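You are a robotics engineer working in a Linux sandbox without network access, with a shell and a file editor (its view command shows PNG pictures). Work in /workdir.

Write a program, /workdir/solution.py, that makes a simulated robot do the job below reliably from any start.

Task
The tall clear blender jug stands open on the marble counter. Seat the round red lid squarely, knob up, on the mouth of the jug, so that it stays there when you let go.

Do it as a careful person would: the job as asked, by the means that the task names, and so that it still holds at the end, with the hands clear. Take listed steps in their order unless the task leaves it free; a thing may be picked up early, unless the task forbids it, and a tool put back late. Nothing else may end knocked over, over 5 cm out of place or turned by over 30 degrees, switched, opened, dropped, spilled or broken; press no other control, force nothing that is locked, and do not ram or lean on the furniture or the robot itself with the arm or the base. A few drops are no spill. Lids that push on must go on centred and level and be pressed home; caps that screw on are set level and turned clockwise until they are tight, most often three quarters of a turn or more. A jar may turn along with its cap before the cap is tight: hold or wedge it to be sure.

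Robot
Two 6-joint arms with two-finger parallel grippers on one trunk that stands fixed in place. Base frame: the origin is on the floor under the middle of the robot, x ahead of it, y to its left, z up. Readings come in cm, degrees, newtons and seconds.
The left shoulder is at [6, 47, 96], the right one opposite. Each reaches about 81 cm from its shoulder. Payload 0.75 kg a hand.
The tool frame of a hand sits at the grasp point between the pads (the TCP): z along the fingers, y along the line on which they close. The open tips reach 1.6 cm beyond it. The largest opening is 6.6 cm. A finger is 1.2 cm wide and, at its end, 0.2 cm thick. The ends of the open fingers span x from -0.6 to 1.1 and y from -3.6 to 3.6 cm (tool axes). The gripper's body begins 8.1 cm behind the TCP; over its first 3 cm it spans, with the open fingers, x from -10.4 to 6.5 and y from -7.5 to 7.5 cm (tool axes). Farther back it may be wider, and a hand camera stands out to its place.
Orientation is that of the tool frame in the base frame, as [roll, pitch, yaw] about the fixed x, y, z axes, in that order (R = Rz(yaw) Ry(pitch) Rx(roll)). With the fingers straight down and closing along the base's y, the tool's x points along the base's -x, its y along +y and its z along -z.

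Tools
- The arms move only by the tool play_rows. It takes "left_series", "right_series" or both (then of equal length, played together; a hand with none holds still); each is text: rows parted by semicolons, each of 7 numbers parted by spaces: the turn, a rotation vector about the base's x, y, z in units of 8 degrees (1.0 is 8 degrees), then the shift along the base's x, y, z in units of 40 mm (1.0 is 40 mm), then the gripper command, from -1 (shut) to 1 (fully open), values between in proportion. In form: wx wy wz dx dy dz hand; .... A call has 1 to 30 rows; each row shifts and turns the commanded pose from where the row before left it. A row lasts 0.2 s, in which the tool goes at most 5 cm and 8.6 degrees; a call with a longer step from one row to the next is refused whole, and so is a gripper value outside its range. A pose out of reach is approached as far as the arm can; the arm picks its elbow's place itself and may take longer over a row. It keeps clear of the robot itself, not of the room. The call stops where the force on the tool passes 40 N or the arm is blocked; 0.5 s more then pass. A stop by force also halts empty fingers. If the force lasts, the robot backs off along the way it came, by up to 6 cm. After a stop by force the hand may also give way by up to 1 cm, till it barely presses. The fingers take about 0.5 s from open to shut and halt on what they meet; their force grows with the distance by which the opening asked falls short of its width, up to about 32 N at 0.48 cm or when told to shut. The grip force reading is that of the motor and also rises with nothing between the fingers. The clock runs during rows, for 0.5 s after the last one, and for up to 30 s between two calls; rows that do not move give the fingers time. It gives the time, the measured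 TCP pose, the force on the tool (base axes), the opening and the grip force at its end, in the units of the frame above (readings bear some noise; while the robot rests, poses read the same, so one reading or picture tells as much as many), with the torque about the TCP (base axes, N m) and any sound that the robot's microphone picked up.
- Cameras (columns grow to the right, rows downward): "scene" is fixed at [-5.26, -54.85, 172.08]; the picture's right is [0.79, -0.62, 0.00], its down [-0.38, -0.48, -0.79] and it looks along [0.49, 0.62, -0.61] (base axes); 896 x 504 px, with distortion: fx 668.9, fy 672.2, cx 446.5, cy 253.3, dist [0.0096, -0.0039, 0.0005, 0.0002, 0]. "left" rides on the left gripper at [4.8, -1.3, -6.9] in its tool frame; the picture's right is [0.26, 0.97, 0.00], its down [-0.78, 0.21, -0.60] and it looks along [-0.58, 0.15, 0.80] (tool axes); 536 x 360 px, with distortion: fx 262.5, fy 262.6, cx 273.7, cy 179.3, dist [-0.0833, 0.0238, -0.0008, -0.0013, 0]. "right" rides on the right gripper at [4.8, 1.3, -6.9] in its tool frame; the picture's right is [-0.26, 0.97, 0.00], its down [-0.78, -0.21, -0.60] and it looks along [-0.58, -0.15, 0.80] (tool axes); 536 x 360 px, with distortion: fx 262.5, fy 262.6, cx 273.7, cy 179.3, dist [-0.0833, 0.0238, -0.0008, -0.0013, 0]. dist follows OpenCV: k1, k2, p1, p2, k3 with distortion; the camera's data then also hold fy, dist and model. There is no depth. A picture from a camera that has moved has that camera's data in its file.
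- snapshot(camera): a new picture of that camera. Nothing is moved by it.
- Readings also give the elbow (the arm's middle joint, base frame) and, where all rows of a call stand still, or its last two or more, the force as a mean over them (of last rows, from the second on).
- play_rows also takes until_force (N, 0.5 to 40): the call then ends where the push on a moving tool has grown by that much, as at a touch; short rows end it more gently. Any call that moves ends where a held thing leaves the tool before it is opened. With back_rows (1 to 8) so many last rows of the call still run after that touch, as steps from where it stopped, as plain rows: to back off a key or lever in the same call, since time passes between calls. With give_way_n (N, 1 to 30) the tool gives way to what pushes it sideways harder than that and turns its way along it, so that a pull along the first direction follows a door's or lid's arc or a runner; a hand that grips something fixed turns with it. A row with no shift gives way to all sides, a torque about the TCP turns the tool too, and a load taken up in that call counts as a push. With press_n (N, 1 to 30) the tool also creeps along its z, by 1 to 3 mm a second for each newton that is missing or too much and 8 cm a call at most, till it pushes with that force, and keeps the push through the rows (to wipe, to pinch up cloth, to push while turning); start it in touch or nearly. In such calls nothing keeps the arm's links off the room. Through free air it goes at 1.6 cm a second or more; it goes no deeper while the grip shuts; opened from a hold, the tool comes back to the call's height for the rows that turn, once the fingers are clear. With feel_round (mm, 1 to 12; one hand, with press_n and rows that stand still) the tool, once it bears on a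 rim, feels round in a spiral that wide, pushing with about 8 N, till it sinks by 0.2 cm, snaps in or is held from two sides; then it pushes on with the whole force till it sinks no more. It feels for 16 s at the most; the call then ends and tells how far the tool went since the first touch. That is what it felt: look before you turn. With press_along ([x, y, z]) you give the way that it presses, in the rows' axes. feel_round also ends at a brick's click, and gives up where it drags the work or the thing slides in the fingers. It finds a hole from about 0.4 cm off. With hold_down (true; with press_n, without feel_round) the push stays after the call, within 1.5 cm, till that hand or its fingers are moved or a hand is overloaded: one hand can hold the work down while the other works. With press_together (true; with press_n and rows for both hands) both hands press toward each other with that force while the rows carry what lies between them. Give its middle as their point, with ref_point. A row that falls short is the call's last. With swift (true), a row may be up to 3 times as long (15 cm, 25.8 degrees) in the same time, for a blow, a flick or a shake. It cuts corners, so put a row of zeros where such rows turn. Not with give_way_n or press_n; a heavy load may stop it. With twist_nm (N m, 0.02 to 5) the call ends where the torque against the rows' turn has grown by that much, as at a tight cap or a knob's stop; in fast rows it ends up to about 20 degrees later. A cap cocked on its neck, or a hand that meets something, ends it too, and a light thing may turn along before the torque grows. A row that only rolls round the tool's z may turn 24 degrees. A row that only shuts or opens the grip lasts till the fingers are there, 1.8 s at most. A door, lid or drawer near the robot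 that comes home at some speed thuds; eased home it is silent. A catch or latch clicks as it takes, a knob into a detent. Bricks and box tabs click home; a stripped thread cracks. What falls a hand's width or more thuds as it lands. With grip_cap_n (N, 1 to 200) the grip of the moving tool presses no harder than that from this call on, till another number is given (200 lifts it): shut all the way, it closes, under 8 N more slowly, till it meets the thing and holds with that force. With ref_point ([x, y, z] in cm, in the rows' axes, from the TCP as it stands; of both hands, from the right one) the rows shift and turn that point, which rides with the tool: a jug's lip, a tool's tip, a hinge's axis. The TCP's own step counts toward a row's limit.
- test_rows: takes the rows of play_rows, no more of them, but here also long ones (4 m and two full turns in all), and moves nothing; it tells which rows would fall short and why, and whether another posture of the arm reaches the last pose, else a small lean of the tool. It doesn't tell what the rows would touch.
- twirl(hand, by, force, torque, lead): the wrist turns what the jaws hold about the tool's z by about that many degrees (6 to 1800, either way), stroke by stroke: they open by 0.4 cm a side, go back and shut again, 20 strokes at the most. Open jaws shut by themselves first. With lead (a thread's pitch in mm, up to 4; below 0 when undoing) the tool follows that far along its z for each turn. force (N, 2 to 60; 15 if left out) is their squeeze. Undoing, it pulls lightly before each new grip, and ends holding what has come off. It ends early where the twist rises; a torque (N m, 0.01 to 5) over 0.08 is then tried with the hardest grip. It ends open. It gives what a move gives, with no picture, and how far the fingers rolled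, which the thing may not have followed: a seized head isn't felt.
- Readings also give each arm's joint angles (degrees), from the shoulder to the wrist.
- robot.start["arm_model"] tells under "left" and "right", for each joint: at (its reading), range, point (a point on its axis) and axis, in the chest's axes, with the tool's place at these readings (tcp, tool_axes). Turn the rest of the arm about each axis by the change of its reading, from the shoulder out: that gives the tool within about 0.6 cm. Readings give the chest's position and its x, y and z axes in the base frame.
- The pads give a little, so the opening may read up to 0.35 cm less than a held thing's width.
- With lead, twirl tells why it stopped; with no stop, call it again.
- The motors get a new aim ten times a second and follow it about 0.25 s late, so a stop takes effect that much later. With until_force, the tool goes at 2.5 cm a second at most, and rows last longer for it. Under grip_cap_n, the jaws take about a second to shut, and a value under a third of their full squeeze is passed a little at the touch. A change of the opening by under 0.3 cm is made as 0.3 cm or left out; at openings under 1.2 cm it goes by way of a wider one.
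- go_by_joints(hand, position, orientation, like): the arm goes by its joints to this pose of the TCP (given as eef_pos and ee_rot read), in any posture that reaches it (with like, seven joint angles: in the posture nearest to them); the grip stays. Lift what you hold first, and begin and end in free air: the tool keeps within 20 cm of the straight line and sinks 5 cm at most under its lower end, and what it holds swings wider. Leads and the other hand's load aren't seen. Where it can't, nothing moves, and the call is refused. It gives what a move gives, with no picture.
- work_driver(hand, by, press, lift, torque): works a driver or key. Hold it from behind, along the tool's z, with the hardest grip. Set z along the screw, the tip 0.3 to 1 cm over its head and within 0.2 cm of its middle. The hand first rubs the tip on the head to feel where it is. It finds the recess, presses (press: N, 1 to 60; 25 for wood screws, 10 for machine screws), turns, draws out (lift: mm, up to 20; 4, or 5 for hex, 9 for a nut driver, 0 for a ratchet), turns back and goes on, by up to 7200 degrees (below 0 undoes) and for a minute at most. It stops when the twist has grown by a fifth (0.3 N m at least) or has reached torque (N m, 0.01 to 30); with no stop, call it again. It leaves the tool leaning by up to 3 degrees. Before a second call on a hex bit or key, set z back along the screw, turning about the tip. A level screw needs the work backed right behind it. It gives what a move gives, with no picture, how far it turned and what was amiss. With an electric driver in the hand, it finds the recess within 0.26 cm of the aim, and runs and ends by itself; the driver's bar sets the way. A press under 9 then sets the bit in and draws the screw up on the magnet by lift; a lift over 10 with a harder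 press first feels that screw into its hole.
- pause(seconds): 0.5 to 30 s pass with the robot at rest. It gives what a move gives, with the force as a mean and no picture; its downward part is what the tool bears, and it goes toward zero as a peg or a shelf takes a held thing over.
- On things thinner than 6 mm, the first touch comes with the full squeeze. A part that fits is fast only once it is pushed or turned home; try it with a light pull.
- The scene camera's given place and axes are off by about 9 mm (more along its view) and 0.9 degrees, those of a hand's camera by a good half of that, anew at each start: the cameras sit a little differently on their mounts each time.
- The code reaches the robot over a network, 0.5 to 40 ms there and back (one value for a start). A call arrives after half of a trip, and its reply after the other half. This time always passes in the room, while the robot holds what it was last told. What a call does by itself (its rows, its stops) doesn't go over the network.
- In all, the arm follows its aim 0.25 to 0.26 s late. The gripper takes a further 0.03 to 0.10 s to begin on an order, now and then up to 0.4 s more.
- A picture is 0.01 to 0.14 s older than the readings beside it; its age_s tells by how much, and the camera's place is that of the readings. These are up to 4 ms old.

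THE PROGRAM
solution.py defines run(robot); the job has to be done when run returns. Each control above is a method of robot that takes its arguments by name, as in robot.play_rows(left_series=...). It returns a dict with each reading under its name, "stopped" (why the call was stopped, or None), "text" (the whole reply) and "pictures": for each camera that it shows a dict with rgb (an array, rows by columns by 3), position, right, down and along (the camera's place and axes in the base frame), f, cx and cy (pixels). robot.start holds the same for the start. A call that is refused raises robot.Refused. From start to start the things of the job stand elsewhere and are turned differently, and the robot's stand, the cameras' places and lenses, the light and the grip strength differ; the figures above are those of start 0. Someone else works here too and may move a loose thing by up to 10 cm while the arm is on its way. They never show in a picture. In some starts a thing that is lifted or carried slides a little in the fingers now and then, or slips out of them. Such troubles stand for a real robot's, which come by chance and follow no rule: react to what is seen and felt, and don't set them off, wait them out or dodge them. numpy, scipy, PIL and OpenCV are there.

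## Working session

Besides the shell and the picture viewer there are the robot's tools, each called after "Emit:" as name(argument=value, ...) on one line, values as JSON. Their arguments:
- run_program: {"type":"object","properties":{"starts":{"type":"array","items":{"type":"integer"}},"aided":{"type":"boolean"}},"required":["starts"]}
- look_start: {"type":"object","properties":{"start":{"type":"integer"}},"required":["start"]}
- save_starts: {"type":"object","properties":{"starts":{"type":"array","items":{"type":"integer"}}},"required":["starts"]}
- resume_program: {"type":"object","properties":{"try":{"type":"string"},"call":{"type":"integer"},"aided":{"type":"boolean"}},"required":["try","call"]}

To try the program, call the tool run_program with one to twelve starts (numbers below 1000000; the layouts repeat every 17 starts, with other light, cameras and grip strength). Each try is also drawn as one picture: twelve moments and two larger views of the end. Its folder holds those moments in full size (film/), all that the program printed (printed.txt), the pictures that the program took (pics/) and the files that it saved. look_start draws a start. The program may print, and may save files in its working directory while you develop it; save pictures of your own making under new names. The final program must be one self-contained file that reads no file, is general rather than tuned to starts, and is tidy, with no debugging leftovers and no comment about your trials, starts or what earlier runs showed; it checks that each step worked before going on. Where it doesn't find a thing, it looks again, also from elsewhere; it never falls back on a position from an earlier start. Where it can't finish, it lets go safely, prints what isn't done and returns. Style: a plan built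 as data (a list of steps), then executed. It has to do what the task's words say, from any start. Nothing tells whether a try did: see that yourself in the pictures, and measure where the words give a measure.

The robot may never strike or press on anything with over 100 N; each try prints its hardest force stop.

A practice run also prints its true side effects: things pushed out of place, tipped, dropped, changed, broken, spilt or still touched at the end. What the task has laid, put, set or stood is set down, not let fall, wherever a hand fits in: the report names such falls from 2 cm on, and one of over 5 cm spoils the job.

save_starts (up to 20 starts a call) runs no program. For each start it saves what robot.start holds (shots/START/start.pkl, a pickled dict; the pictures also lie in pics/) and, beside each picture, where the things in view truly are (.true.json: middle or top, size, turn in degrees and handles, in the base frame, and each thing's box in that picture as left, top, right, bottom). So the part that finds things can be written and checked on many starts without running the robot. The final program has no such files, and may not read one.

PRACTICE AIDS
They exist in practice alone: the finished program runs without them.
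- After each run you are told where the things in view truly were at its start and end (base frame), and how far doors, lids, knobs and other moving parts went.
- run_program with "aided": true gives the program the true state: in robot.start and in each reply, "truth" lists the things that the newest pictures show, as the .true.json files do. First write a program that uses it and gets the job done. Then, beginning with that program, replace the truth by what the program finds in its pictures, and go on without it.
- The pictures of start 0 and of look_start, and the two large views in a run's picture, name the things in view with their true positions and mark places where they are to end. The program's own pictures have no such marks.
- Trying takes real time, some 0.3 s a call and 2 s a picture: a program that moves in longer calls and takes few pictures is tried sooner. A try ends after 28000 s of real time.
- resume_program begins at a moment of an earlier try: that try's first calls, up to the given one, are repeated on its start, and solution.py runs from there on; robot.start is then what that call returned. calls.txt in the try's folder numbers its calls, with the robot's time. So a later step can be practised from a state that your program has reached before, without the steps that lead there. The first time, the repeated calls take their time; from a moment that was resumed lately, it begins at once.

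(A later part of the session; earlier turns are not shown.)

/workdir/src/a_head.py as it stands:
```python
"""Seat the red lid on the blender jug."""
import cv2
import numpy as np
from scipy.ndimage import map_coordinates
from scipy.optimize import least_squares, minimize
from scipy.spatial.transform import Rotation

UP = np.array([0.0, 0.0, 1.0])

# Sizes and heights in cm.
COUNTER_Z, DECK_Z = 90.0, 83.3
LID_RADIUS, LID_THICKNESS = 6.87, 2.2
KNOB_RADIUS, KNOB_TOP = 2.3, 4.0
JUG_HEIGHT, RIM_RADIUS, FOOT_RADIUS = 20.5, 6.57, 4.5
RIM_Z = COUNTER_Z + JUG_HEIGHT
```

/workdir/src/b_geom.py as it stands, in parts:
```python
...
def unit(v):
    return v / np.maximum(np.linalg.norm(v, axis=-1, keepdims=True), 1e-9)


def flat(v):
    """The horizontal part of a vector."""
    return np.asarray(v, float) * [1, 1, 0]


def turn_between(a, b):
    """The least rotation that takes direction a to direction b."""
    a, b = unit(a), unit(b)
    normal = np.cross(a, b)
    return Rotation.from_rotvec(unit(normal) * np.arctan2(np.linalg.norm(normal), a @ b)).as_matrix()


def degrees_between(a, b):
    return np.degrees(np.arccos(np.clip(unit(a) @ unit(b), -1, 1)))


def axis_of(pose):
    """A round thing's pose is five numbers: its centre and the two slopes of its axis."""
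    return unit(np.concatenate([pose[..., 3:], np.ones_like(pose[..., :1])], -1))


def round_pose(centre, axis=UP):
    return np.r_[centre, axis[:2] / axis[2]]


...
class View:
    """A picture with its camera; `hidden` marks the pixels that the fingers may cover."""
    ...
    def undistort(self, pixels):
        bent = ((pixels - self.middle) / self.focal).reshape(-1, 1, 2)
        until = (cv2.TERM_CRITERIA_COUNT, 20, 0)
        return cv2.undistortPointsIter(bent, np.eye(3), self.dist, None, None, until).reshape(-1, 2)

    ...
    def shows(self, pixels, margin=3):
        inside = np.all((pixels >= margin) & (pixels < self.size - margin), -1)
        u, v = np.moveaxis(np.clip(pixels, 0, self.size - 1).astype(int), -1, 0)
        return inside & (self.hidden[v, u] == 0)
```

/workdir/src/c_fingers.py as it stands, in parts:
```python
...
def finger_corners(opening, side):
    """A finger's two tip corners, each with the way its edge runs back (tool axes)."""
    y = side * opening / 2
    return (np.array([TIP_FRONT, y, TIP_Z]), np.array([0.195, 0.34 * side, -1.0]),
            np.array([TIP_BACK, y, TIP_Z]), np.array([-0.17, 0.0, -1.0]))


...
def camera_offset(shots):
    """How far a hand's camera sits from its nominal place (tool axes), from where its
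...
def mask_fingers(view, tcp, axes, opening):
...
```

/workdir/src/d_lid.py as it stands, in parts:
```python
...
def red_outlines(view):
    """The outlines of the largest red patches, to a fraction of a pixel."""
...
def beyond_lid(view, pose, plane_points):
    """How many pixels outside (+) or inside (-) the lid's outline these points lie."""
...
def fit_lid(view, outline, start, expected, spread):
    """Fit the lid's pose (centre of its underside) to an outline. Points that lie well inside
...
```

View /workdir/tmp/m.png

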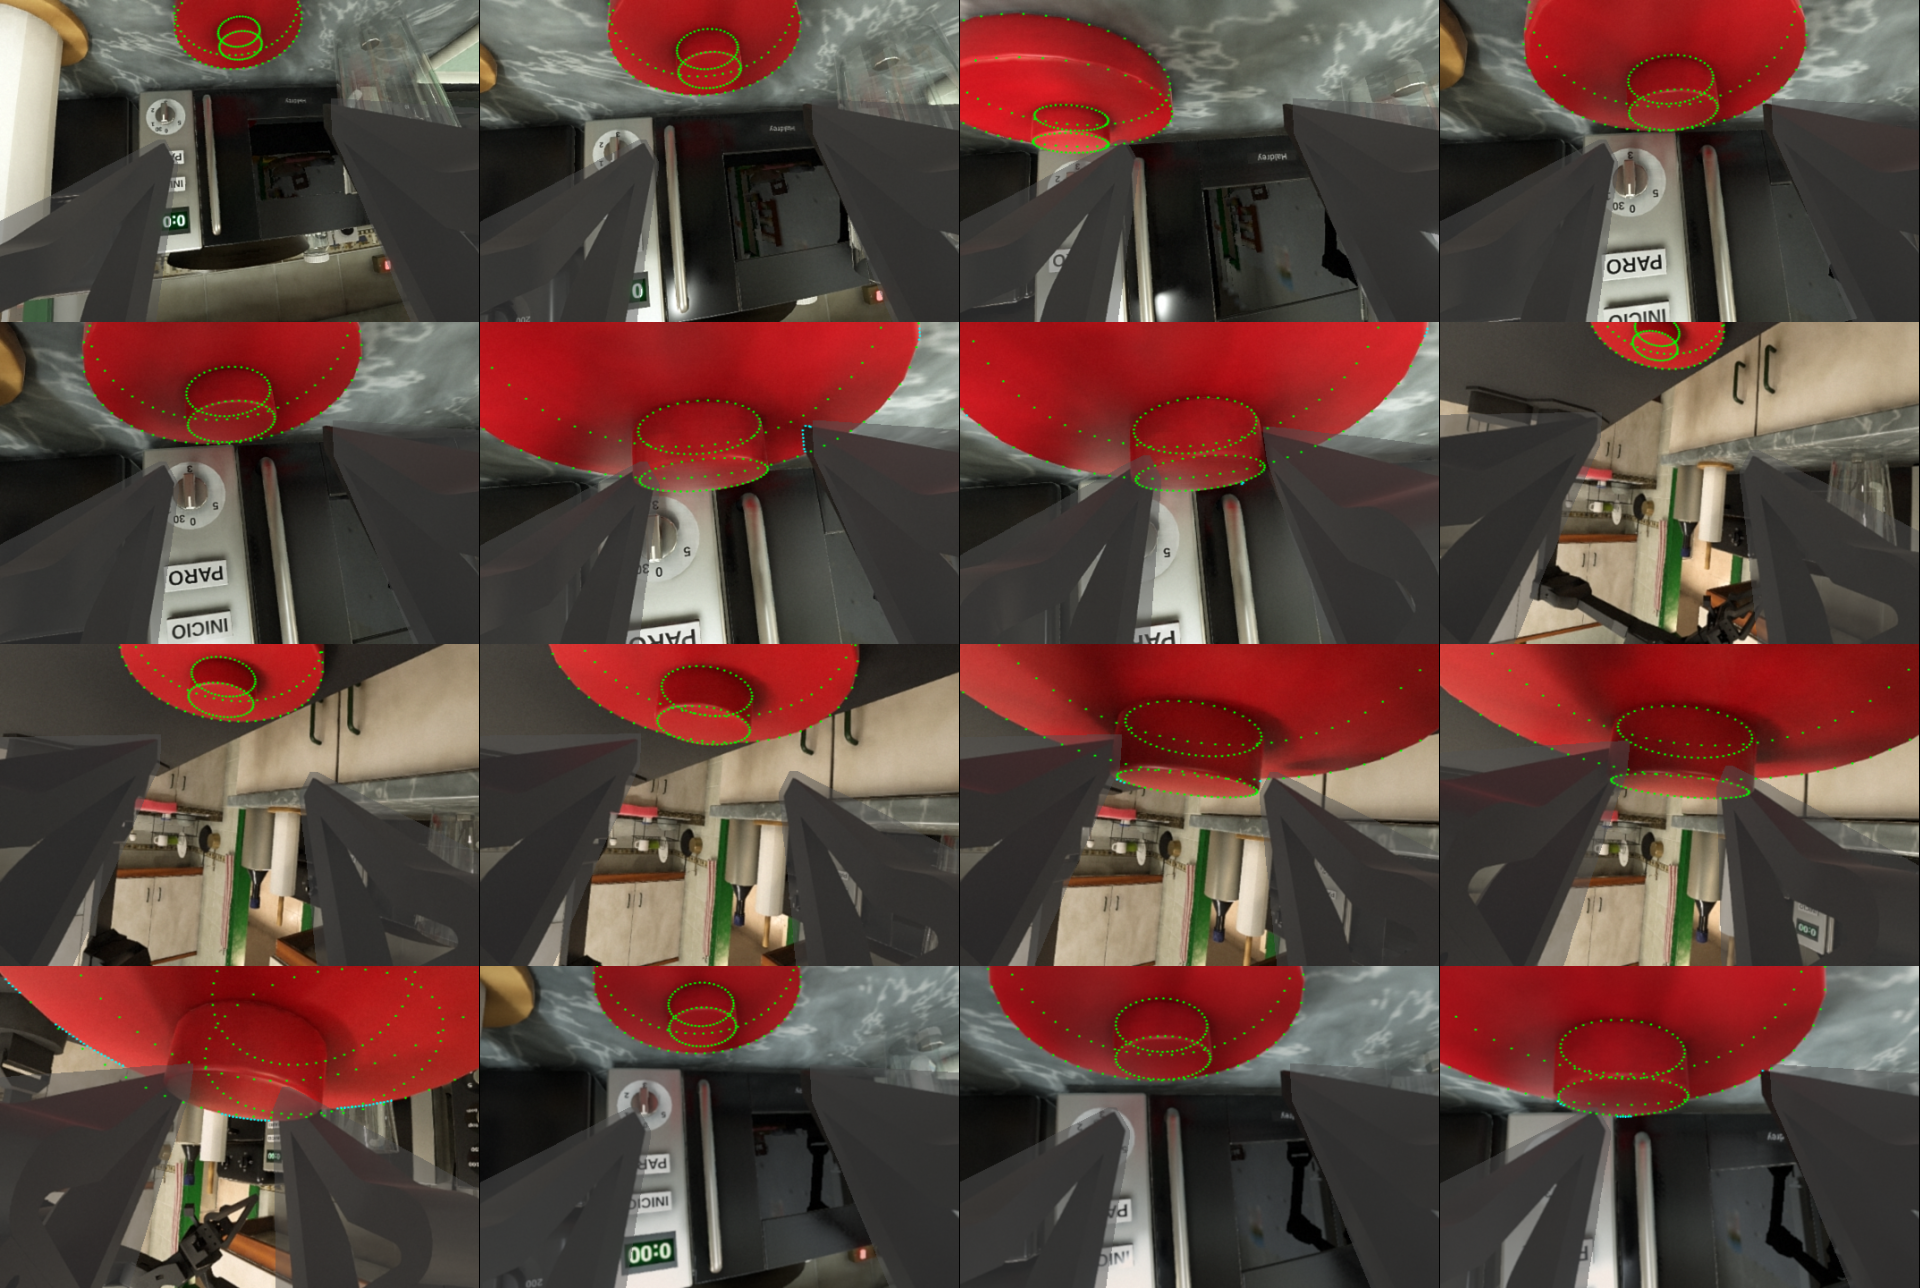

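```bash
cd /workdir; cat >> src/d_lid.py <<'E'

def lid_overlap(view, pose, contour):
    """How well the lid at this pose and the red patch cover each other, from 0 to 1."""
    step = 2 + int(np.sqrt(cv2.contourArea(contour.astype(np.float32))) / 40)
    pixels = np.mgrid[0:view.size[0]:step, 0:view.size[1]:step].reshape(2, -1).T
    pixels = pixels[view.shows(pixels)]
    patch = cv2.fillPoly(np.zeros_like(view.hidden), [contour.astype(np.int32)], 1)
    red = patch[pixels[:, 1], pixels[:, 0]] > 0
    lid = beyond_lid(view, pose, view.undistort(pixels)) < 0
    return (red & lid).sum() / max((red | lid).sum(), 1)


def see_lid(view, expected=None, least_overlap=0.75):
    """The lid's pose in a view, or None. It is sought where expected, then at the heights of
    everything it may rest on."""
    heights = (COUNTER_Z, DECK_Z, RIM_Z) if expected is None else (expected[2],)
    slopes = np.zeros(2) if expected is None else expected[3:]
    spread = np.array([30, 30, 3, 0.1, 0.1])
    best, best_overlap = None, least_overlap
    for outline, contour in red_outlines(view):
        starts = [] if expected is None else [expected]
        rays = view.rays(contour)
        for height in heights:
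            distances = (height + LID_THICKNESS - view.origin[2]) / rays[:, 2]
            ahead = (distances > 0) & (distances < 200)
            if ahead.mean() > 0.7:
                middle = np.median(view.origin + rays[ahead] * distances[ahead, None], 0)
                starts.append(np.r_[middle[:2], height, slopes])
        for start in starts:
            pose, on_outline = fit_lid(view, outline, start, start, spread)
            plausible = abs(pose[2] - start[2]) < 6 and degrees_between(axis_of(pose), UP) < 30
            overlap = lid_overlap(view, pose, contour) if plausible and on_outline.mean() > 0.4 else 0
            if overlap > best_overlap:
                best, best_overlap = pose, overlap
            if best_overlap > 0.93:
                return best
    return best

E
cat > src/f_arm.py <<'E'

# ------------------------------------------------------------------- the arms

class Setback(Exception):
    """A step did not work; the job is planned anew from how things now stand."""


def hand_axes(heading, tilt):
    """Tool axes for fingers that point along a heading, raised by `tilt` from straight down."""
    heading, tilt = np.radians([heading, tilt])
    z = np.array([np.sin(tilt) * np.cos(heading), np.sin(tilt) * np.sin(heading), -np.cos(tilt)])
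    y = np.array([-np.sin(heading), np.cos(heading), 0.0])
    return np.column_stack([np.cross(y, z), y, z])


class Arm:
    """One arm with its hand camera. `aim` is the commanded pose, which the soft joints trail."""

    def __init__(self, robot, readings, name):
        self.robot, self.readings, self.name = robot, readings, name
        self.side = 1 if name == "left" else -1
        self.shoulder = np.array(readings["chest position"]) + robot.start["arm_model"][name]["point"][1]
        self.aim, self.aim_axes = self.tcp, self.axes
        self.grip = 1.0
        self.camera_offset = np.zeros(3)

    @property
    def tcp(self):
        return np.array(self.readings[self.name + "_eef_pos"], float)

    @property
    def axes(self):
        return Rotation.from_euler("xyz", self.readings[self.name + "_ee_rot"], degrees=True).as_matrix()

    @property
    def opening(self):
        return self.readings[self.name + "_opening"]

    @property
    def forward(self):
        return unit(flat(self.aim_axes[:, 2]))

    def heading_to(self, point):
        return np.degrees(np.arctan2(*(point - self.shoulder)[1::-1]))

    def stretch(self, position, axes):
        """The distance from the shoulder to the wrist with the hand at this pose."""
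        return np.linalg.norm(position - WRIST_TO_TCP * axes[:, 2] - self.shoulder)

    def play(self, rows, **options):
        """Play rows of (turn in degrees, shift in cm); tells why they stopped early, if they did."""
        lines = [" ".join(f"{v:.5f}" for v in (*(turn / 8), *(shift / 4), self.grip)) for turn, shift in rows]
        for first in range(0, len(lines), 30):
            series = {self.name + "_series": ";".join(lines[first:first + 30])}
            self.readings.update(self.robot.play_rows(**series, **options))
            if self.readings["stopped"]:
                return self.readings["stopped"]
        return None

    def stay(self, count, **options):
        return self.play([(np.zeros(3), np.zeros(3))] * count, **options)

    def move(self, position, axes=None, pace=3.0):
        """Go straight to a pose, by at most `pace` cm a row."""
        axes = self.aim_axes if axes is None else axes
        shift = np.asarray(position, float) - self.aim
        turn = Rotation.from_matrix(axes @ self.aim_axes.T).as_rotvec(degrees=True)
        count = int(max(np.linalg.norm(shift) / pace, np.linalg.norm(turn) / (2 * pace))) + 1
        stopped = self.play([(turn / count, shift / count)] * count)
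        self.aim, self.aim_axes = self.aim + shift, axes
        if stopped:
            self.aim, self.aim_axes = self.tcp, self.axes
            raise Setback(f"the {self.name} arm {stopped}")

    def shift(self, by, axes=None, pace=1.5):
        self.move(self.aim + by, axes, pace)

    def nudge(self, by, axes=None, tolerance=0.15, pace=1.5):
        """Shift the hand by this much as measured, making up for what the joints lag."""
        goal = self.tcp + by
        self.shift(by if np.linalg.norm(by) > 1 else 0.7 * np.asarray(by), axes, pace)
        for _ in range(5):
            miss = goal - self.tcp
            if np.linalg.norm(miss) < tolerance:
                break
            self.shift(0.6 * miss)

    def press_down(self, force, rows):
        """Sink until the hand bears on something; tells how far it sank."""
        height = self.tcp[2]
        self.stay(rows, press_n=force, press_along=[0, 0, -1])
        self.aim = self.aim + (self.tcp[2] - height) * UP
        return height - self.tcp[2]

    def set_grip(self, grip):
        self.grip = grip
        self.stay(3)

    def shot(self, picture=None):
        picture = picture or self.robot.snapshot(camera=self.name)["pictures"][self.name]
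        return View(picture), self.tcp, self.axes, self.opening

    def look(self):
        view, tcp, axes, opening = self.shot()
        view.origin = view.origin + axes @ self.camera_offset
        mask_fingers(view, tcp, axes, opening)
        return view

E
cat >> src/a_head.py <<'E'
WRIST_TO_TCP, LONGEST_STRETCH = 20.0, 59.5
PAD = np.array([0.35, 0.0, 1.15])            # middle of the gripping pads (tool axes)

E
cat > e2.py <<'E'

def reach_for_knob(arm, lid, back, clearance):
    axis = axis_of(lid)
    level = turn_between(axis, UP)
    axes = level @ arm.axes
    pad = axes @ PAD
    lowest = min((axes @ finger_corners(arm.opening, side)[0])[2] for side in (1, -1))
    plate = level @ (lid[:3] + LID_THICKNESS * axis - arm.tcp)
    return plate - flat(pad) - back * unit(flat(axes[:, 2])) + (clearance - lowest) * UP

def unrolled(arm, lid):
    forward = arm.forward
    roll = np.arcsin((axis_of(lid) @ arm.axes[:, 1]))
    return Rotation.from_rotvec(-roll * forward).as_matrix() @ arm.aim_axes

STAGES = ((13, 7.5, 2.5), (5, 3.2, 0.6), (0, 1.1, 0.3), (0, 0.15, 0.22))
def take(arm, lid, heading, tilt):
    arm.set_grip(1)
    axes = hand_axes(heading, tilt)
    arm.move(lid[:3] + 12 * UP - 16 * unit(flat(axes[:, 2])), axes)
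    stage = 0
    for i in range(20):
        seen = see_lid(arm.look(), lid)
        if seen is None: raise Setback('no lid')
        moved = np.linalg.norm(seen[:2] - lid[:2]); lid = seen
        if stage >= 2 and moved > 1.5:
            arm.nudge(3 * UP, tolerance=.5); stage = 1; continue
        miss = reach_for_knob(arm, lid, *STAGES[stage][:2])
        say('stage', stage, 'lid', lid[:3].round(2), np.degrees(lid[3:]).round(1), 'miss f/l/u', np.round([miss @ arm.forward, miss @ np.cross(UP, arm.forward), miss[2]], 2), 'roll %.1f' % np.degrees(axis_of(lid) @ arm.axes[:, 1]))
        if np.linalg.norm(miss * [1, 1, 0.6]) < STAGES[stage][2]:
            stage += 1
            if stage == len(STAGES): break
            miss = reach_for_knob(arm, lid, *STAGES[stage][:2])
        arm.nudge(miss, unrolled(arm, lid) if stage < 3 else None, tolerance=STAGES[stage][2] * .6)
    else: raise Setback('no convergence')
    arm.set_grip(-1)
    lid = held(arm, lid, 'shut')
    if arm.opening < 4.3: raise Setback('bad grip')
    grip = in_hand(arm, lid)
    arm.nudge(3.5 * UP, tolerance=1, pace=1)
    held(arm, from_hand(arm, grip), 'lifted')
    return grip

def in_hand(arm, lid): return (lid[:3] - arm.tcp) @ arm.axes, axis_of(lid) @ arm.axes
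def from_hand(arm, grip): return round_pose(arm.tcp + arm.axes @ grip[0], arm.axes @ grip[1])
def held(arm, lid, tag):
    lid = see_lid(arm.look(), lid)
    if lid is None: raise Setback('lid gone')
    miss = reach_for_knob(arm, lid, 0, 0); g = in_hand(arm, lid)
    say(tag, 'op', arm.opening, 'miss', np.round([miss @ arm.forward, miss @ np.cross(UP, arm.forward), miss[2]], 2), 'in hand', g[0].round(2), np.degrees(np.arctan2(g[1][:2], -g[1][2])).round(1))
    return lid

def job(robot):
    readings = dict(robot.start)
    L, R = Arm(robot, readings, 'left'), Arm(robot, readings, 'right')
    for arm in (R, L):
        shots = [arm.shot(robot.start['pictures'][arm.name])]
        arm.move([16, 42 * arm.side, 116])
        arm.move([15, 22 * arm.side, 106], hand_axes(-10 * arm.side, 5)); robot.tag = 'cal'
        shots.append(arm.shot()); arm.camera_offset = camera_offset(shots)
        say(arm.name, 'offset', arm.camera_offset.round(2), camera_offset(shots[1:]).round(2))
    L.move([12, 32, 116], hand_axes(-30, 30))
    robot.tag = 'survey'
    R.move([14, -10, 122], hand_axes(35, 38)); R.look()
    R.move([14, 0, 120], hand_axes(25, 38)); R.look()
    L.move([16, 22, 122], hand_axes(-35, 38)); L.look()
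    L.move([12, 32, 116], hand_axes(-30, 30))
    R.move([14, -16, 112], hand_axes(15, 30)); lid = see_lid(R.look())
    scene = see_lid(View(robot.snapshot(camera='scene')['pictures']['scene']), least_overlap=.3)
    say('lid', lid, scene, robot.lid)
    lid = lid if lid is not None else scene
    robot.tag = 'takeR'
    grip = take(R, lid, np.interp(robot.jug[1] - lid[1], [14, 19, 25], [32, 12, -3]), 40)
    robot.tag = 'carryR'
    R.shift(-12 * R.forward, pace=2); held(R, from_hand(R, grip), 'carry')
    R.move([20, -7, 97], hand_axes(40, 40), pace=2); held(R, from_hand(R, grip), 'carry')
    R.move([9, -2, 93], hand_axes(60, 40), pace=2); held(R, from_hand(R, grip), 'carry')
    R.nudge((DECK_Z + 3.5 - from_hand(R, grip)[2]) * UP, tolerance=1, pace=1)
    for i in range(4):
        d = R.press_down(3, 10); say('sank', d)
        if d < .15: break
    lid = held(R, from_hand(R, grip), 'deck')
    R.set_grip(1); R.nudge(3.5 * UP, tolerance=1); R.shift(-5 * R.forward); lid = see_lid(R.look(), lid)
    say('on deck', lid)
    R.move([10, -14, 112], hand_axes(55, 40))
    robot.tag = 'jug'
    for i in range(3):
        j = robot.jug; A = hand_axes(R.heading_to(j), 44); R.move(j - A @ [-7, -1.8, 18.3], A); R.look()
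        if np.linalg.norm(j - robot.jug) < .3: break
    robot.tag = 'takeL'
    lid[3:] = 0
    grip = take(L, lid, -62, 46)
    robot.tag = 'carryL'
    j = robot.jug; A = hand_axes(L.heading_to(j), 0) @ hand_axes(-62, 0).T @ L.aim_axes; u = unit(flat(A[:, 2]))
    L.move([12, 10, 112], pace=2); held(L, from_hand(L, grip), 'carry')
    L.move(j - 16 * u + 10 * UP, A, pace=2); held(L, from_hand(L, grip), 'carry')
    robot.tag = 'pre'; R.look()
    robot.tag = 'gap'
    L.move(robot.jug + 9 * UP, pace=2); R.look()
    for gap in (4, 4, 2, 1, .6):
        L.nudge(robot.jug + (gap + 2) * UP - robot.lid); R.look()
    robot.snapshot(camera='scene')
    robot.tag = 'touch'
    for i in range(2): say('sank', L.press_down(1.5, 5)); R.look()
    held(L, from_hand(L, grip), 'touch')
    robot.tag = 'end'
    L.set_grip(1); R.look(); L.nudge(4 * UP, tolerance=1); R.look(); L.look(); L.shift(-14 * u); R.look(); L.look(); robot.snapshot(camera='scene')
    print('offset', (robot.lid - robot.jug).round(2))

def run(robot):
    try: job(robot)
    except Setback as e: print('setback', e)
E
cat > dbg.py <<'E'

# ---- development only: record calls, pictures and truth
import pickle
_out=open('trace.txt','w')
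def say(*a): print(*a,file=_out,flush=True)
class Spy:
    def __init__(s,robot):
        s.robot=robot; s.start=robot.start; s.Refused=robot.Refused; s.r=dict(robot.start); s.log=[]; s.T={}; s.tag=''; s.note(robot.start); s.n=0
    def note(s,r):
        for t in r.get('truth',[]): s.T[t['name']]=t
    @property
    def lid(s): return np.array(s.T['blender lid']['centre'])
    @property
    def jug(s):
        j=s.T['blender jug']; y=np.radians(j['yaw']); return np.array([*(np.array(j['centre'][:2])-1.95*np.array([-np.sin(y),np.cos(y)])),110.5])
    def play_rows(s,**k):
        r=s.robot.play_rows(**k); s.r=r; s.n+=1
        h='left' if 'left_series' in k else 'right'
        d=np.array([[float(v) for v in row.split()] for row in k[h+'_series'].split(';')])
        say('    #%d %.1f'%(s.n,r['t']),h[0],'by',(d[:,3:6].sum(0)*4).round(2),'at',r[h+'_eef_pos'],'F',r[h+'_wrist_force'],'J',[int(r[h+'_joint angles'][i]) for i in (3,4,5)],'op',r[h+'_opening'],{a:b for a,b in k.items() if 'series' not in a} or '',r['stopped'] or '')
        return r
    def snapshot(s,camera):
        r=s.robot.snapshot(camera=camera); s.note(r); s.n+=1
        seen={t['name']:t for t in r.get('truth',[]) if 'blender' in t['name']}
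        s.log.append(dict(tag=s.tag,cam=camera,pic=r['pictures'][camera],truth=seen,read={k:v for k,v in s.r.items() if k not in('pictures','truth','text','arm_model')}))
        say('  snap',len(s.log)-1,s.tag,camera,*([] if not seen else ['lid',s.lid,s.T['blender lid'].get('tilt'),'jug',s.jug[:2].round(2),s.T['blender jug'].get('tilt')]))
        return r
    def __getattr__(s,n): return getattr(s.robot,n)
_run=run
def run(robot):
    spy=Spy(robot)
    try: _run(spy)
    finally: pickle.dump(spy.log,open('log.pkl','wb'))
E
cat src/a_head.py src/b_geom.py src/c_fingers.py src/d_lid.py src/f_arm.py e2.py dbg.py > solution.py; python3 -c "import ast;ast.parse(open('solution.py').read())"; df -h /workdir | tail -1
```

```text
/dev/vda        252G  1.8G   80G   3% /
```

Emit:
run_program(starts=[3,9], aided=true)

```text
start 3: the program ran to its end; ended at 126 s after 152 calls; force stops 0; side effects: none; picture: runs/009_start3/film.png
truly, at the start (base frame, cm): blender lid middle [49.5, -14.4, 92.0], turned -151.0 degrees; blender jug middle [52.9, 3.0, 100.3], turned -90.0 degrees; wine bottle middle [50.5, -49.5, 106.3], turned -90.0 degrees; kitchen roll middle [50.0, -37.0, 102.7], turned -90.0 degrees; wine cooler middle [50.5, -49.5, 99.5], turned -90.0 degrees; kitchen roll stand middle [50.0, -37.0, 106.7], turned -90.0 degrees; pale green towel middle [50.3, 41.5, 90.7], its own corners [[41.8, 63.2, 90.7], [41.8, 19.8, 90.7], [58.8, 19.9, 90.7], [58.7, 63.1, 90.7]], 100% lying open; white tray middle [50.3, 42.5, 91.3], turned -90.0 degrees; mini oven door middle [63.3, 41.2, 106.1], turned to 0.0 degrees (shut 0.0, open 80.0); air fryer heat dial middle [64.7, -39.5, 114.0], turned to 0.0 degrees (shut 0.0, open 270.0); sandwich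 press switch middle [66.0, 30.0, 119.1], turned to -0.0 degrees (shut 0.0, open 20.0); water box tap button middle [40.4, 80.5, 95.7], slid to -0.0 (shut 0.0, open 0.4); microwave start key middle [62.6, -24.8, 106.5], slid to -0.0 (shut 0.0, open 0.3); water box middle [50.0, 80.5, 104.5], turned -90.0 degrees; microwave stop key middle [62.6, -24.8, 102.5], slid to -0.0 (shut 0.0, open 0.3); mini oven heat dial middle [62.2, 20.7, 111.0], turned to 0.0 degrees (shut 0.0, open 250.0)
truly, at the end (base frame, cm): blender lid middle [51.0, 3.0, 112.7], turned -73.0 degrees; blender jug middle [52.9, 3.0, 100.3], turned -91.0 degrees; mini oven heat dial middle [62.2, 20.7, 111.0], turned to 0.0 degrees (shut 0.0, open 250.0); mini oven mode dial middle [62.2, 20.7, 104.0], turned to 0.0 degrees (shut 0.0, open 120.0); sandwich press switch middle [66.0, 30.0, 119.1], turned to -0.0 degrees (shut 0.0, open 20.0); microwave door middle [64.0, -4.1, 103.6], turned to 0.0 degrees (shut 0.0, open 92.0); mini oven timer middle [62.2, 20.7, 97.0], turned to 0.0 degrees (shut 0.0, open 240.0); microwave start key middle [62.6, -24.8, 106.5], slid to -0.0 (shut 0.0, open 0.3); microwave stop key middle [62.6, -24.8, 102.5], slid to -0.0 (shut 0.0, open 0.3); kitchen roll middle [50.0, -37.0, 102.7], turned -90.0 degrees; mini oven door middle [63.3, 41.2, 106.1], turned to 0.0 degrees (shut 0.0, open 80.0); microwave time dial middle [62.2, -24.8, 95.8], turned to 0.0 degrees (shut 0.0, open 300.0); kitchen roll stand middle [50.0, -37.0, 106.7], turned -90.0 degrees; pale green towel middle [50.3, 41.5, 90.7], its own corners [[41.8, 63.2, 90.7], [41.8, 19.8, 90.7], [58.8, 19.9, 90.7], [58.7, 63.1, 90.7]], 100% lying open; sandwich press lid middle [75.0, 37.5, 124.1], turned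 to -0.0 degrees (shut 0.0, open 48.0); white tray middle [50.3, 42.5, 91.3], turned -90.0 degrees
truly, parts that move: mini oven door turns from 0 (shut) to 80 (open) degrees: 0 at the start, 0 to 0 on the way, 0 at the end; air fryer heat dial turns from 0 (shut) to 270 (open) degrees: 0 at the start, 0 to 0 on the way, 0 at the end; sandwich press switch turns from 0 (shut) to 20 (open) degrees: -0 at the start, -0 to -0 on the way, -0 at the end; water box tap button slides from 0 (shut) to 4 (open) mm: -0 at the start, -0 to -0 on the way, -0 at the end; microwave start key slides from 0 (shut) to 3 (open) mm: -0 at the start, -0 to -0 on the way, -0 at the end; microwave stop key slides from 0 (shut) to 3 (open) mm: -0 at the start, -0 to -0 on the way, -0 at the end; mini oven heat dial turns from 0 (shut) to 250 (open) degrees: 0 at the start, 0 to 0 on the way, 0 at the end; mini oven mode dial turns from 0 (shut) to 120 (open) degrees: 0 at the start, 0 to 0 on the way, 0 at the end
offset [ 0.05 -0.03  2.2 ]

start 9: the program ran to its end; ended at 119 s after 143 calls; force stops 0; side effects: none; picture: runs/009_start9/film.png
truly, at the start (base frame, cm): blender lid middle [45.5, -10.0, 92.0], turned 130.0 degrees; blender jug middle [46.4, 14.9, 100.3], turned 147.0 degrees; wine bottle cap middle [45.5, -39.5, 121.1], turned -90.0 degrees; wine bottle middle [45.5, -39.5, 106.3], turned -90.0 degrees; wine cooler middle [45.5, -39.5, 99.5], turned -90.0 degrees; kitchen roll middle [45.0, -27.0, 102.7], turned -90.0 degrees; pale green towel middle [45.3, 51.5, 90.7], its own corners [[36.8, 73.2, 90.7], [36.8, 29.8, 90.7], [53.8, 29.9, 90.7], [53.7, 73.1, 90.7]], 100% lying open; white tray middle [45.3, 52.5, 91.3], turned -90.0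 degrees; mini oven door middle [58.3, 51.2, 106.1], turned to 0.0 degrees (shut 0.0, open 80.0); air fryer timer middle [59.7, -39.5, 114.0], turned to 0.0 degrees (shut 0.0, open 240.0); mini oven heat dial middle [57.2, 30.7, 111.0], turned to 0.0 degrees (shut 0.0, open 250.0); kitchen roll stand middle [45.0, -27.0, 106.7], turned -90.0 degrees; mini oven mode dial middle [57.2, 30.7, 104.0], turned to 0.0 degrees (shut 0.0, open 120.0); air fryer heat dial middle [59.7, -29.5, 114.0], turned to 0.0 degrees (shut 0.0, open 270.0); mini oven timer middle [57.2, 30.7, 97.0], turned to 0.0 degrees (shut 0.0, open 240.0); air fryer basket middle [66.4, -34.5, 97.8], slid to 0.0 (shut 0.0, open 19.0)
truly, at the end (base frame, cm): blender lid middle [47.2, 16.6, 112.5], turned -141.0 degrees; blender jug middle [46.4, 14.9, 100.3], turned 147.0 degrees; mini oven heat dial middle [57.2, 30.7, 111.0], turned to 0.0 degrees (shut 0.0, open 250.0); mini oven mode dial middle [57.2, 30.7, 104.0], turned to 0.0 degrees (shut 0.0, open 120.0); microwave door middle [59.0, 5.9, 103.6], turned to 0.0 degrees (shut 0.0, open 92.0); sandwich press switch middle [61.0, 40.0, 119.1], turned to -0.0 degrees (shut 0.0, open 20.0); microwave start key middle [57.6, -14.8, 106.5], slid to -0.0 (shut 0.0, open 0.3); mini oven timer middle [57.2, 30.7, 97.0], turned to 0.0 degrees (shut 0.0, open 240.0); microwave stop key middle [57.6, -14.8, 102.5], slid to -0.0 (shut 0.0, open 0.3); kitchen roll middle [45.0, -27.0, 102.7], turned -90.0 degrees; microwave time dial middle [57.2, -14.8, 95.8], turned to 0.0 degrees (shut 0.0, open 300.0); mini oven door middle [58.3, 51.2, 106.1], turned to 0.0 degrees (shut 0.0, open 80.0); round baking tray middle [74.0, -4.0, 117.8], turned -90.0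 degrees; kitchen roll stand middle [45.0, -27.0, 106.7], turned -90.0 degrees; pale green towel middle [45.3, 51.5, 90.7], its own corners [[36.8, 73.2, 90.7], [36.8, 29.8, 90.7], [53.8, 29.9, 90.7], [53.7, 73.1, 90.7]], 100% lying open; sandwich press lid middle [70.0, 47.5, 124.1], turned to -0.0 degrees (shut 0.0, open 48.0)
truly, parts that move: mini oven door turns from 0 (shut) to 80 (open) degrees: 0 at the start, 0 to 0 on the way, 0 at the end; air fryer timer turns from 0 (shut) to 240 (open) degrees: 0 at the start, 0 to 0 on the way, 0 at the end; mini oven heat dial turns from 0 (shut) to 250 (open) degrees: 0 at the start, 0 to 0 on the way, 0 at the end; mini oven mode dial turns from 0 (shut) to 120 (open) degrees: 0 at the start, 0 to 0 on the way, 0 at the end; air fryer heat dial turns from 0 (shut) to 270 (open) degrees: 0 at the start, 0 to 0 on the way, 0 at the end; mini oven timer turns from 0 (shut) to 240 (open) degrees: 0 at the start, 0 to 0 on the way, 0 at the end; air fryer basket slides from 0 (shut) to 190 (open) mm: 0 at the start, 0 to 0 on the way, 0 at the end; microwave start key slides from 0 (shut) to 3 (open) mm: -0 at the start, -0 to -0 on the way, -0 at the end
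offset [-0.26  0.06  2.  ]
```

```bash
cd /workdir && for f in src/a_head.py src/b_geom.py src/c_fingers.py src/d_lid.py; do echo "#### $f"; cat $f; done
```

```text
#### src/a_head.py
"""Seat the red lid on the blender jug."""
import cv2
import numpy as np
from scipy.ndimage import map_coordinates
from scipy.optimize import least_squares, minimize
from scipy.spatial.transform import Rotation

UP = np.array([0.0, 0.0, 1.0])

# Sizes and heights in cm.
COUNTER_Z, DECK_Z = 90.0, 83.3
LID_RADIUS, LID_THICKNESS = 6.87, 2.2
KNOB_RADIUS, KNOB_TOP = 2.3, 4.0
JUG_HEIGHT, RIM_RADIUS, FOOT_RADIUS = 20.5, 6.57, 4.5
RIM_Z = COUNTER_Z + JUG_HEIGHT

WRIST_TO_TCP, LONGEST_STRETCH = 20.0, 59.5
PAD = np.array([0.35, 0.0, 1.15])            # middle of the gripping pads (tool axes)

#### src/b_geom.py

# ------------------------------------------------------------------ geometry

def unit(v):
    return v / np.maximum(np.linalg.norm(v, axis=-1, keepdims=True), 1e-9)


def flat(v):
    """The horizontal part of a vector."""
    return np.asarray(v, float) * [1, 1, 0]


def turn_between(a, b):
    """The least rotation that takes direction a to direction b."""
    a, b = unit(a), unit(b)
    normal = np.cross(a, b)
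    return Rotation.from_rotvec(unit(normal) * np.arctan2(np.linalg.norm(normal), a @ b)).as_matrix()


def degrees_between(a, b):
    return np.degrees(np.arccos(np.clip(unit(a) @ unit(b), -1, 1)))


def axis_of(pose):
    """A round thing's pose is five numbers: its centre and the two slopes of its axis."""
    return unit(np.concatenate([pose[..., 3:], np.ones_like(pose[..., :1])], -1))


def round_pose(centre, axis=UP):
    return np.r_[centre, axis[:2] / axis[2]]


def spokes(pose, angles):
    """Unit vectors across a round thing's axis; angle 0 is about the base's x."""
    axis = axis_of(pose)
    first = unit(np.cross([0.0, 1.0, 0.0], axis))[..., None, :]
    second = np.cross(axis[..., None, :], first)
    return np.cos(angles)[..., None] * first + np.sin(angles)[..., None] * second


def ring(pose, radius, height, count=48):
    angles = np.arange(count) * 2 * np.pi / count
    return (pose[..., :3] + height * axis_of(pose))[..., None, :] + radius * spokes(pose, angles)


def sample(image, pixels):
    return map_coordinates(image, [pixels[..., 1], pixels[..., 0]], order=1, mode="nearest")


def blurred(image, sigma):
    return cv2.GaussianBlur(np.asarray(image, np.float32), (0, 0), sigma)


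class View:
    """A picture with its camera; `hidden` marks the pixels that the fingers may cover."""

    def __init__(self, picture):
        self.rgb = np.asarray(picture["rgb"], np.float32)
        self.origin = np.array(picture["position"], float)
        self.axes = np.array([picture[name] for name in ("right", "down", "along")], float)
        self.focal = np.array([picture["f"], picture.get("fy", picture["f"])], float)
        self.middle = np.array([picture["cx"], picture["cy"]], float)
        self.dist = np.array(picture.get("dist", np.zeros(5)), float)
        self.size = np.array(self.rgb.shape[1::-1])
        self.hidden = np.zeros(self.rgb.shape[:2], np.uint8)

    def to_plane(self, points):
        """Points on the camera's undistorted picture plane, at distance 1."""
        local = (points - self.origin) @ self.axes.T
        return local[..., :2] / np.maximum(local[..., 2:], 0.3)

    def project(self, points):
        x, y = np.moveaxis(self.to_plane(points), -1, 0)
        k1, k2, p1, p2, k3 = self.dist
        r2 = np.minimum(x * x + y * y, 3.0)
        gain = 1 + r2 * (k1 + r2 * (k2 + r2 * k3))
        u = x * gain + 2 * p1 * x * y + p2 * (r2 + 2 * x * x)
        v = y * gain + 2 * p2 * x * y + p1 * (r2 + 2 * y * y)
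        return np.stack([u, v], -1) * self.focal + self.middle

    def undistort(self, pixels):
        bent = ((pixels - self.middle) / self.focal).reshape(-1, 1, 2)
        until = (cv2.TERM_CRITERIA_COUNT, 20, 0)
        return cv2.undistortPointsIter(bent, np.eye(3), self.dist, None, None, until).reshape(-1, 2)

    def rays(self, pixels):
        plane = self.undistort(pixels)
        return unit(np.c_[plane, np.ones(len(plane))] @ self.axes)

    def curve(self, points, tangents):
        """The pixels of points on a curve and the curve's normals there."""
        pixels = self.project(points)
        along = unit(self.project(points + 0.01 * tangents) - pixels)
        return pixels, along[..., ::-1] * [1, -1]

    def shows(self, pixels, margin=3):
        inside = np.all((pixels >= margin) & (pixels < self.size - margin), -1)
        u, v = np.moveaxis(np.clip(pixels, 0, self.size - 1).astype(int), -1, 0)
        return inside & (self.hidden[v, u] == 0)

#### src/c_fingers.py

# --------------------------------------------------------- seeing the fingers

TIP_FRONT, TIP_BACK, TIP_Z = 1.0, -0.12, 1.65


def finger_corners(opening, side):
    """A finger's two tip corners, each with the way its edge runs back (tool axes)."""
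    y = side * opening / 2
    return (np.array([TIP_FRONT, y, TIP_Z]), np.array([0.195, 0.34 * side, -1.0]),
            np.array([TIP_BACK, y, TIP_Z]), np.array([-0.17, 0.0, -1.0]))


def finger_outline(opening):
    points, tangents = [], []
    for side in (1, -1):
        front, outer, back, inner = finger_corners(opening, side)
        edges = ((front, 2.2 * outer, 1, 14), (back, 2.6 * inner, -1, 14), (front, back - front, -1, 6))
        for corner, edge, sense, count in edges:
            points.append(corner + np.linspace(0.1, 0.95, count)[:, None] * edge)
            tangents.append(np.tile(sense * side * unit(edge), (count, 1)))
    return np.vstack(points), np.vstack(tangents)


def camera_offset(shots):
    """How far a hand's camera sits from its nominal place (tool axes), from where its
    dark fingers show. A shot is (view, TCP, tool axes, opening)."""
    shades = [blurred(np.log(view.rgb.max(2) + 15), 1.0) for view, *_ in shots]

    def contrast(offset, reach):
        total = 0
        for (view, tcp, axes, opening), shade in zip(shots, shades):
            points, tangents = finger_outline(opening)
            pixels, normals = view.curve(tcp + (points - offset[..., None, :]) @ axes.T, tangents @ axes.T)
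            step = sample(shade, pixels + reach * normals) - sample(shade, pixels - reach * normals)
            total = total + np.tanh(step / 0.7).mean(-1)
        return total / len(shots)

    view, _, axes, _ = shots[0]
    across, deep = np.arange(-1.4, 1.41, 0.12), np.arange(-1.5, 1.51, 0.3)
    grid = np.stack(np.meshgrid(across, across, deep), -1).reshape(-1, 3) @ view.axes @ axes
    offset = grid[contrast(grid, 4).argmax()]
    for reach in (3, 1.5):
        simplex = offset + np.vstack([np.zeros(3), 0.1 * np.eye(3)])
        offset = minimize(lambda x: -contrast(x, reach), offset, method="Nelder-Mead",
                          options={"initial_simplex": simplex, "xatol": 0.005}).x
    return offset


def mask_fingers(view, tcp, axes, opening):
    for side in (1, -1):
        front, outer, back, inner = finger_corners(opening, side)
        outer, inner = outer + [0.08, 0.1 * side, 0], inner - [0.1, 0, 0]
        lengths = np.linspace(0, 7.5, 16)[:, None]
        border = np.vstack([front + lengths * outer, (back + lengths * inner)[::-1]])
        polygon = np.round(view.project(tcp + border @ axes.T)).astype(np.int32)
        cv2.fillPoly(view.hidden, [polygon], 1)
    view.hidden = cv2.dilate(view.hidden, np.ones((9, 9), np.uint8))

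#### src/d_lid.py

# ------------------------------------------------------------- seeing the lid

def red_mask(view):
    red, green, blue = np.moveaxis(blurred(view.rgb, 0.8), -1, 0)
    excess = red - np.maximum(green, blue)
    mask = (excess > 25) & (excess > 0.36 * red) & (green - blue < 0.3 * excess) & (view.hidden == 0)
    return cv2.morphologyEx(mask.astype(np.uint8), cv2.MORPH_OPEN, np.ones((3, 3), np.uint8))


def red_outlines(view):
    """The outlines of the largest red patches, to a fraction of a pixel."""
    mask = red_mask(view)
    redness = blurred(view.rgb @ np.float32([1, -0.5, -0.5]), 0.7)
    soft = blurred(mask, 2.5)
    slopes = [cv2.Sobel(soft, cv2.CV_32F, *order) for order in ((1, 0), (0, 1))]
    contours = cv2.findContours(mask, cv2.RETR_EXTERNAL, cv2.CHAIN_APPROX_NONE)[0]
    for contour in sorted(contours, key=cv2.contourArea, reverse=True)[:3]:
        pixels = contour[::1 + len(contour) // 400, 0].astype(float)
        normals = -unit(np.stack([sample(slope, pixels) for slope in slopes], -1))
        steps = np.arange(-4, 4.1, 0.5)
        profile = sample(redness, pixels[:, None] + steps[:, None] * normals[:, None])
        fall = np.maximum(profile[:, :-1] - profile[:, 1:], 0)
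        weight = np.maximum(fall - 0.4 * fall.max(1, keepdims=True), 0) + 1e-9
        pixels = pixels + (weight @ (steps[1:] - 0.25) / weight.sum(1))[:, None] * normals
        crisp = fall.sum(1) > 0.45 * profile.max(1)
        free = view.shows(pixels, 4) & view.shows(pixels + 3 * normals, 0)
        if cv2.contourArea(contour) > 300 and (crisp & free).sum() > 40:
            yield pixels[crisp & free], contour[:, 0].astype(float)


def lid_hulls(view, pose):
    """The outlines of the lid's disc and of its knob on the picture plane."""
    parts = ((LID_RADIUS, 0, LID_THICKNESS), (KNOB_RADIUS, LID_THICKNESS, KNOB_TOP))
    for radius, low, high in parts:
        points = view.to_plane(np.vstack([ring(pose, radius, low), ring(pose, radius, high)]))
        yield points[cv2.convexHull(points.astype(np.float32), returnPoints=False)[:, 0]]


def beyond_lid(view, pose, plane_points):
    """How many pixels outside (+) or inside (-) the lid's outline these points lie."""
    distances = []
    for hull in lid_hulls(view, pose):
        normals = unit(np.roll(hull, -1, 0) - hull)[:, ::-1] * [1, -1]
        distances.append((plane_points @ normals.T - (hull * normals).sum(1)).max(1))
    return np.minimum(*distances) * view.focal[0]


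def fit_lid(view, outline, start, expected, spread):
    """Fit the lid's pose (centre of its underside) to an outline. Points that lie well inside
    the fit count little, since things in front of the lid cut into its outline."""
    points = view.undistort(outline)
    pose = start
    for inner, outer in ((12, 40), (3, 6), (0.8, 0.8)):
        def misfit(x):
            distance = beyond_lid(view, x, points)
            scale = np.where(distance < 0, inner, outer)
            robust = np.sign(distance) * scale * np.sqrt(np.log1p((distance / scale) ** 2))
            return np.r_[robust * 4 / np.sqrt(inner * len(points)), (x - expected) / spread]
        pose = least_squares(misfit, pose, x_scale=[1, 1, 1, 0.1, 0.1], xtol=1e-5, max_nfev=40).x
    return pose, np.abs(beyond_lid(view, pose, points)) < 1.5


def lid_overlap(view, pose, contour):
    """How well the lid at this pose and the red patch cover each other, from 0 to 1."""
    step = 2 + int(np.sqrt(cv2.contourArea(contour.astype(np.float32))) / 40)
    pixels = np.mgrid[0:view.size[0]:step, 0:view.size[1]:step].reshape(2, -1).T
    pixels = pixels[view.shows(pixels)]
    patch = cv2.fillPoly(np.zeros_like(view.hidden), [contour.astype(np.int32)], 1)
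    red = patch[pixels[:, 1], pixels[:, 0]] > 0
    lid = beyond_lid(view, pose, view.undistort(pixels)) < 0
    return (red & lid).sum() / max((red | lid).sum(), 1)


def see_lid(view, expected=None, least_overlap=0.75):
    """The lid's pose in a view, or None. It is sought where expected, then at the heights of
    everything it may rest on."""
    heights = (COUNTER_Z, DECK_Z, RIM_Z) if expected is None else (expected[2],)
    slopes = np.zeros(2) if expected is None else expected[3:]
    spread = np.array([30, 30, 3, 0.1, 0.1])
    best, best_overlap = None, least_overlap
    for outline, contour in red_outlines(view):
        starts = [] if expected is None else [expected]
        rays = view.rays(contour)
        for height in heights:
            distances = (height + LID_THICKNESS - view.origin[2]) / rays[:, 2]
            ahead = (distances > 0) & (distances < 200)
            if ahead.mean() > 0.7:
                middle = np.median(view.origin + rays[ahead] * distances[ahead, None], 0)
                starts.append(np.r_[middle[:2], height, slopes])
        for start in starts:
            pose, on_outline = fit_lid(view, outline, start, start, spread)
            plausible = abs(pose[2] - start[2]) < 6 and degrees_between(axis_of(pose), UP) < 30
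            overlap = lid_overlap(view, pose, contour) if plausible and on_outline.mean() > 0.4 else 0
            if overlap > best_overlap:
                best, best_overlap = pose, overlap
            if best_overlap > 0.93:
                return best
    return best
```

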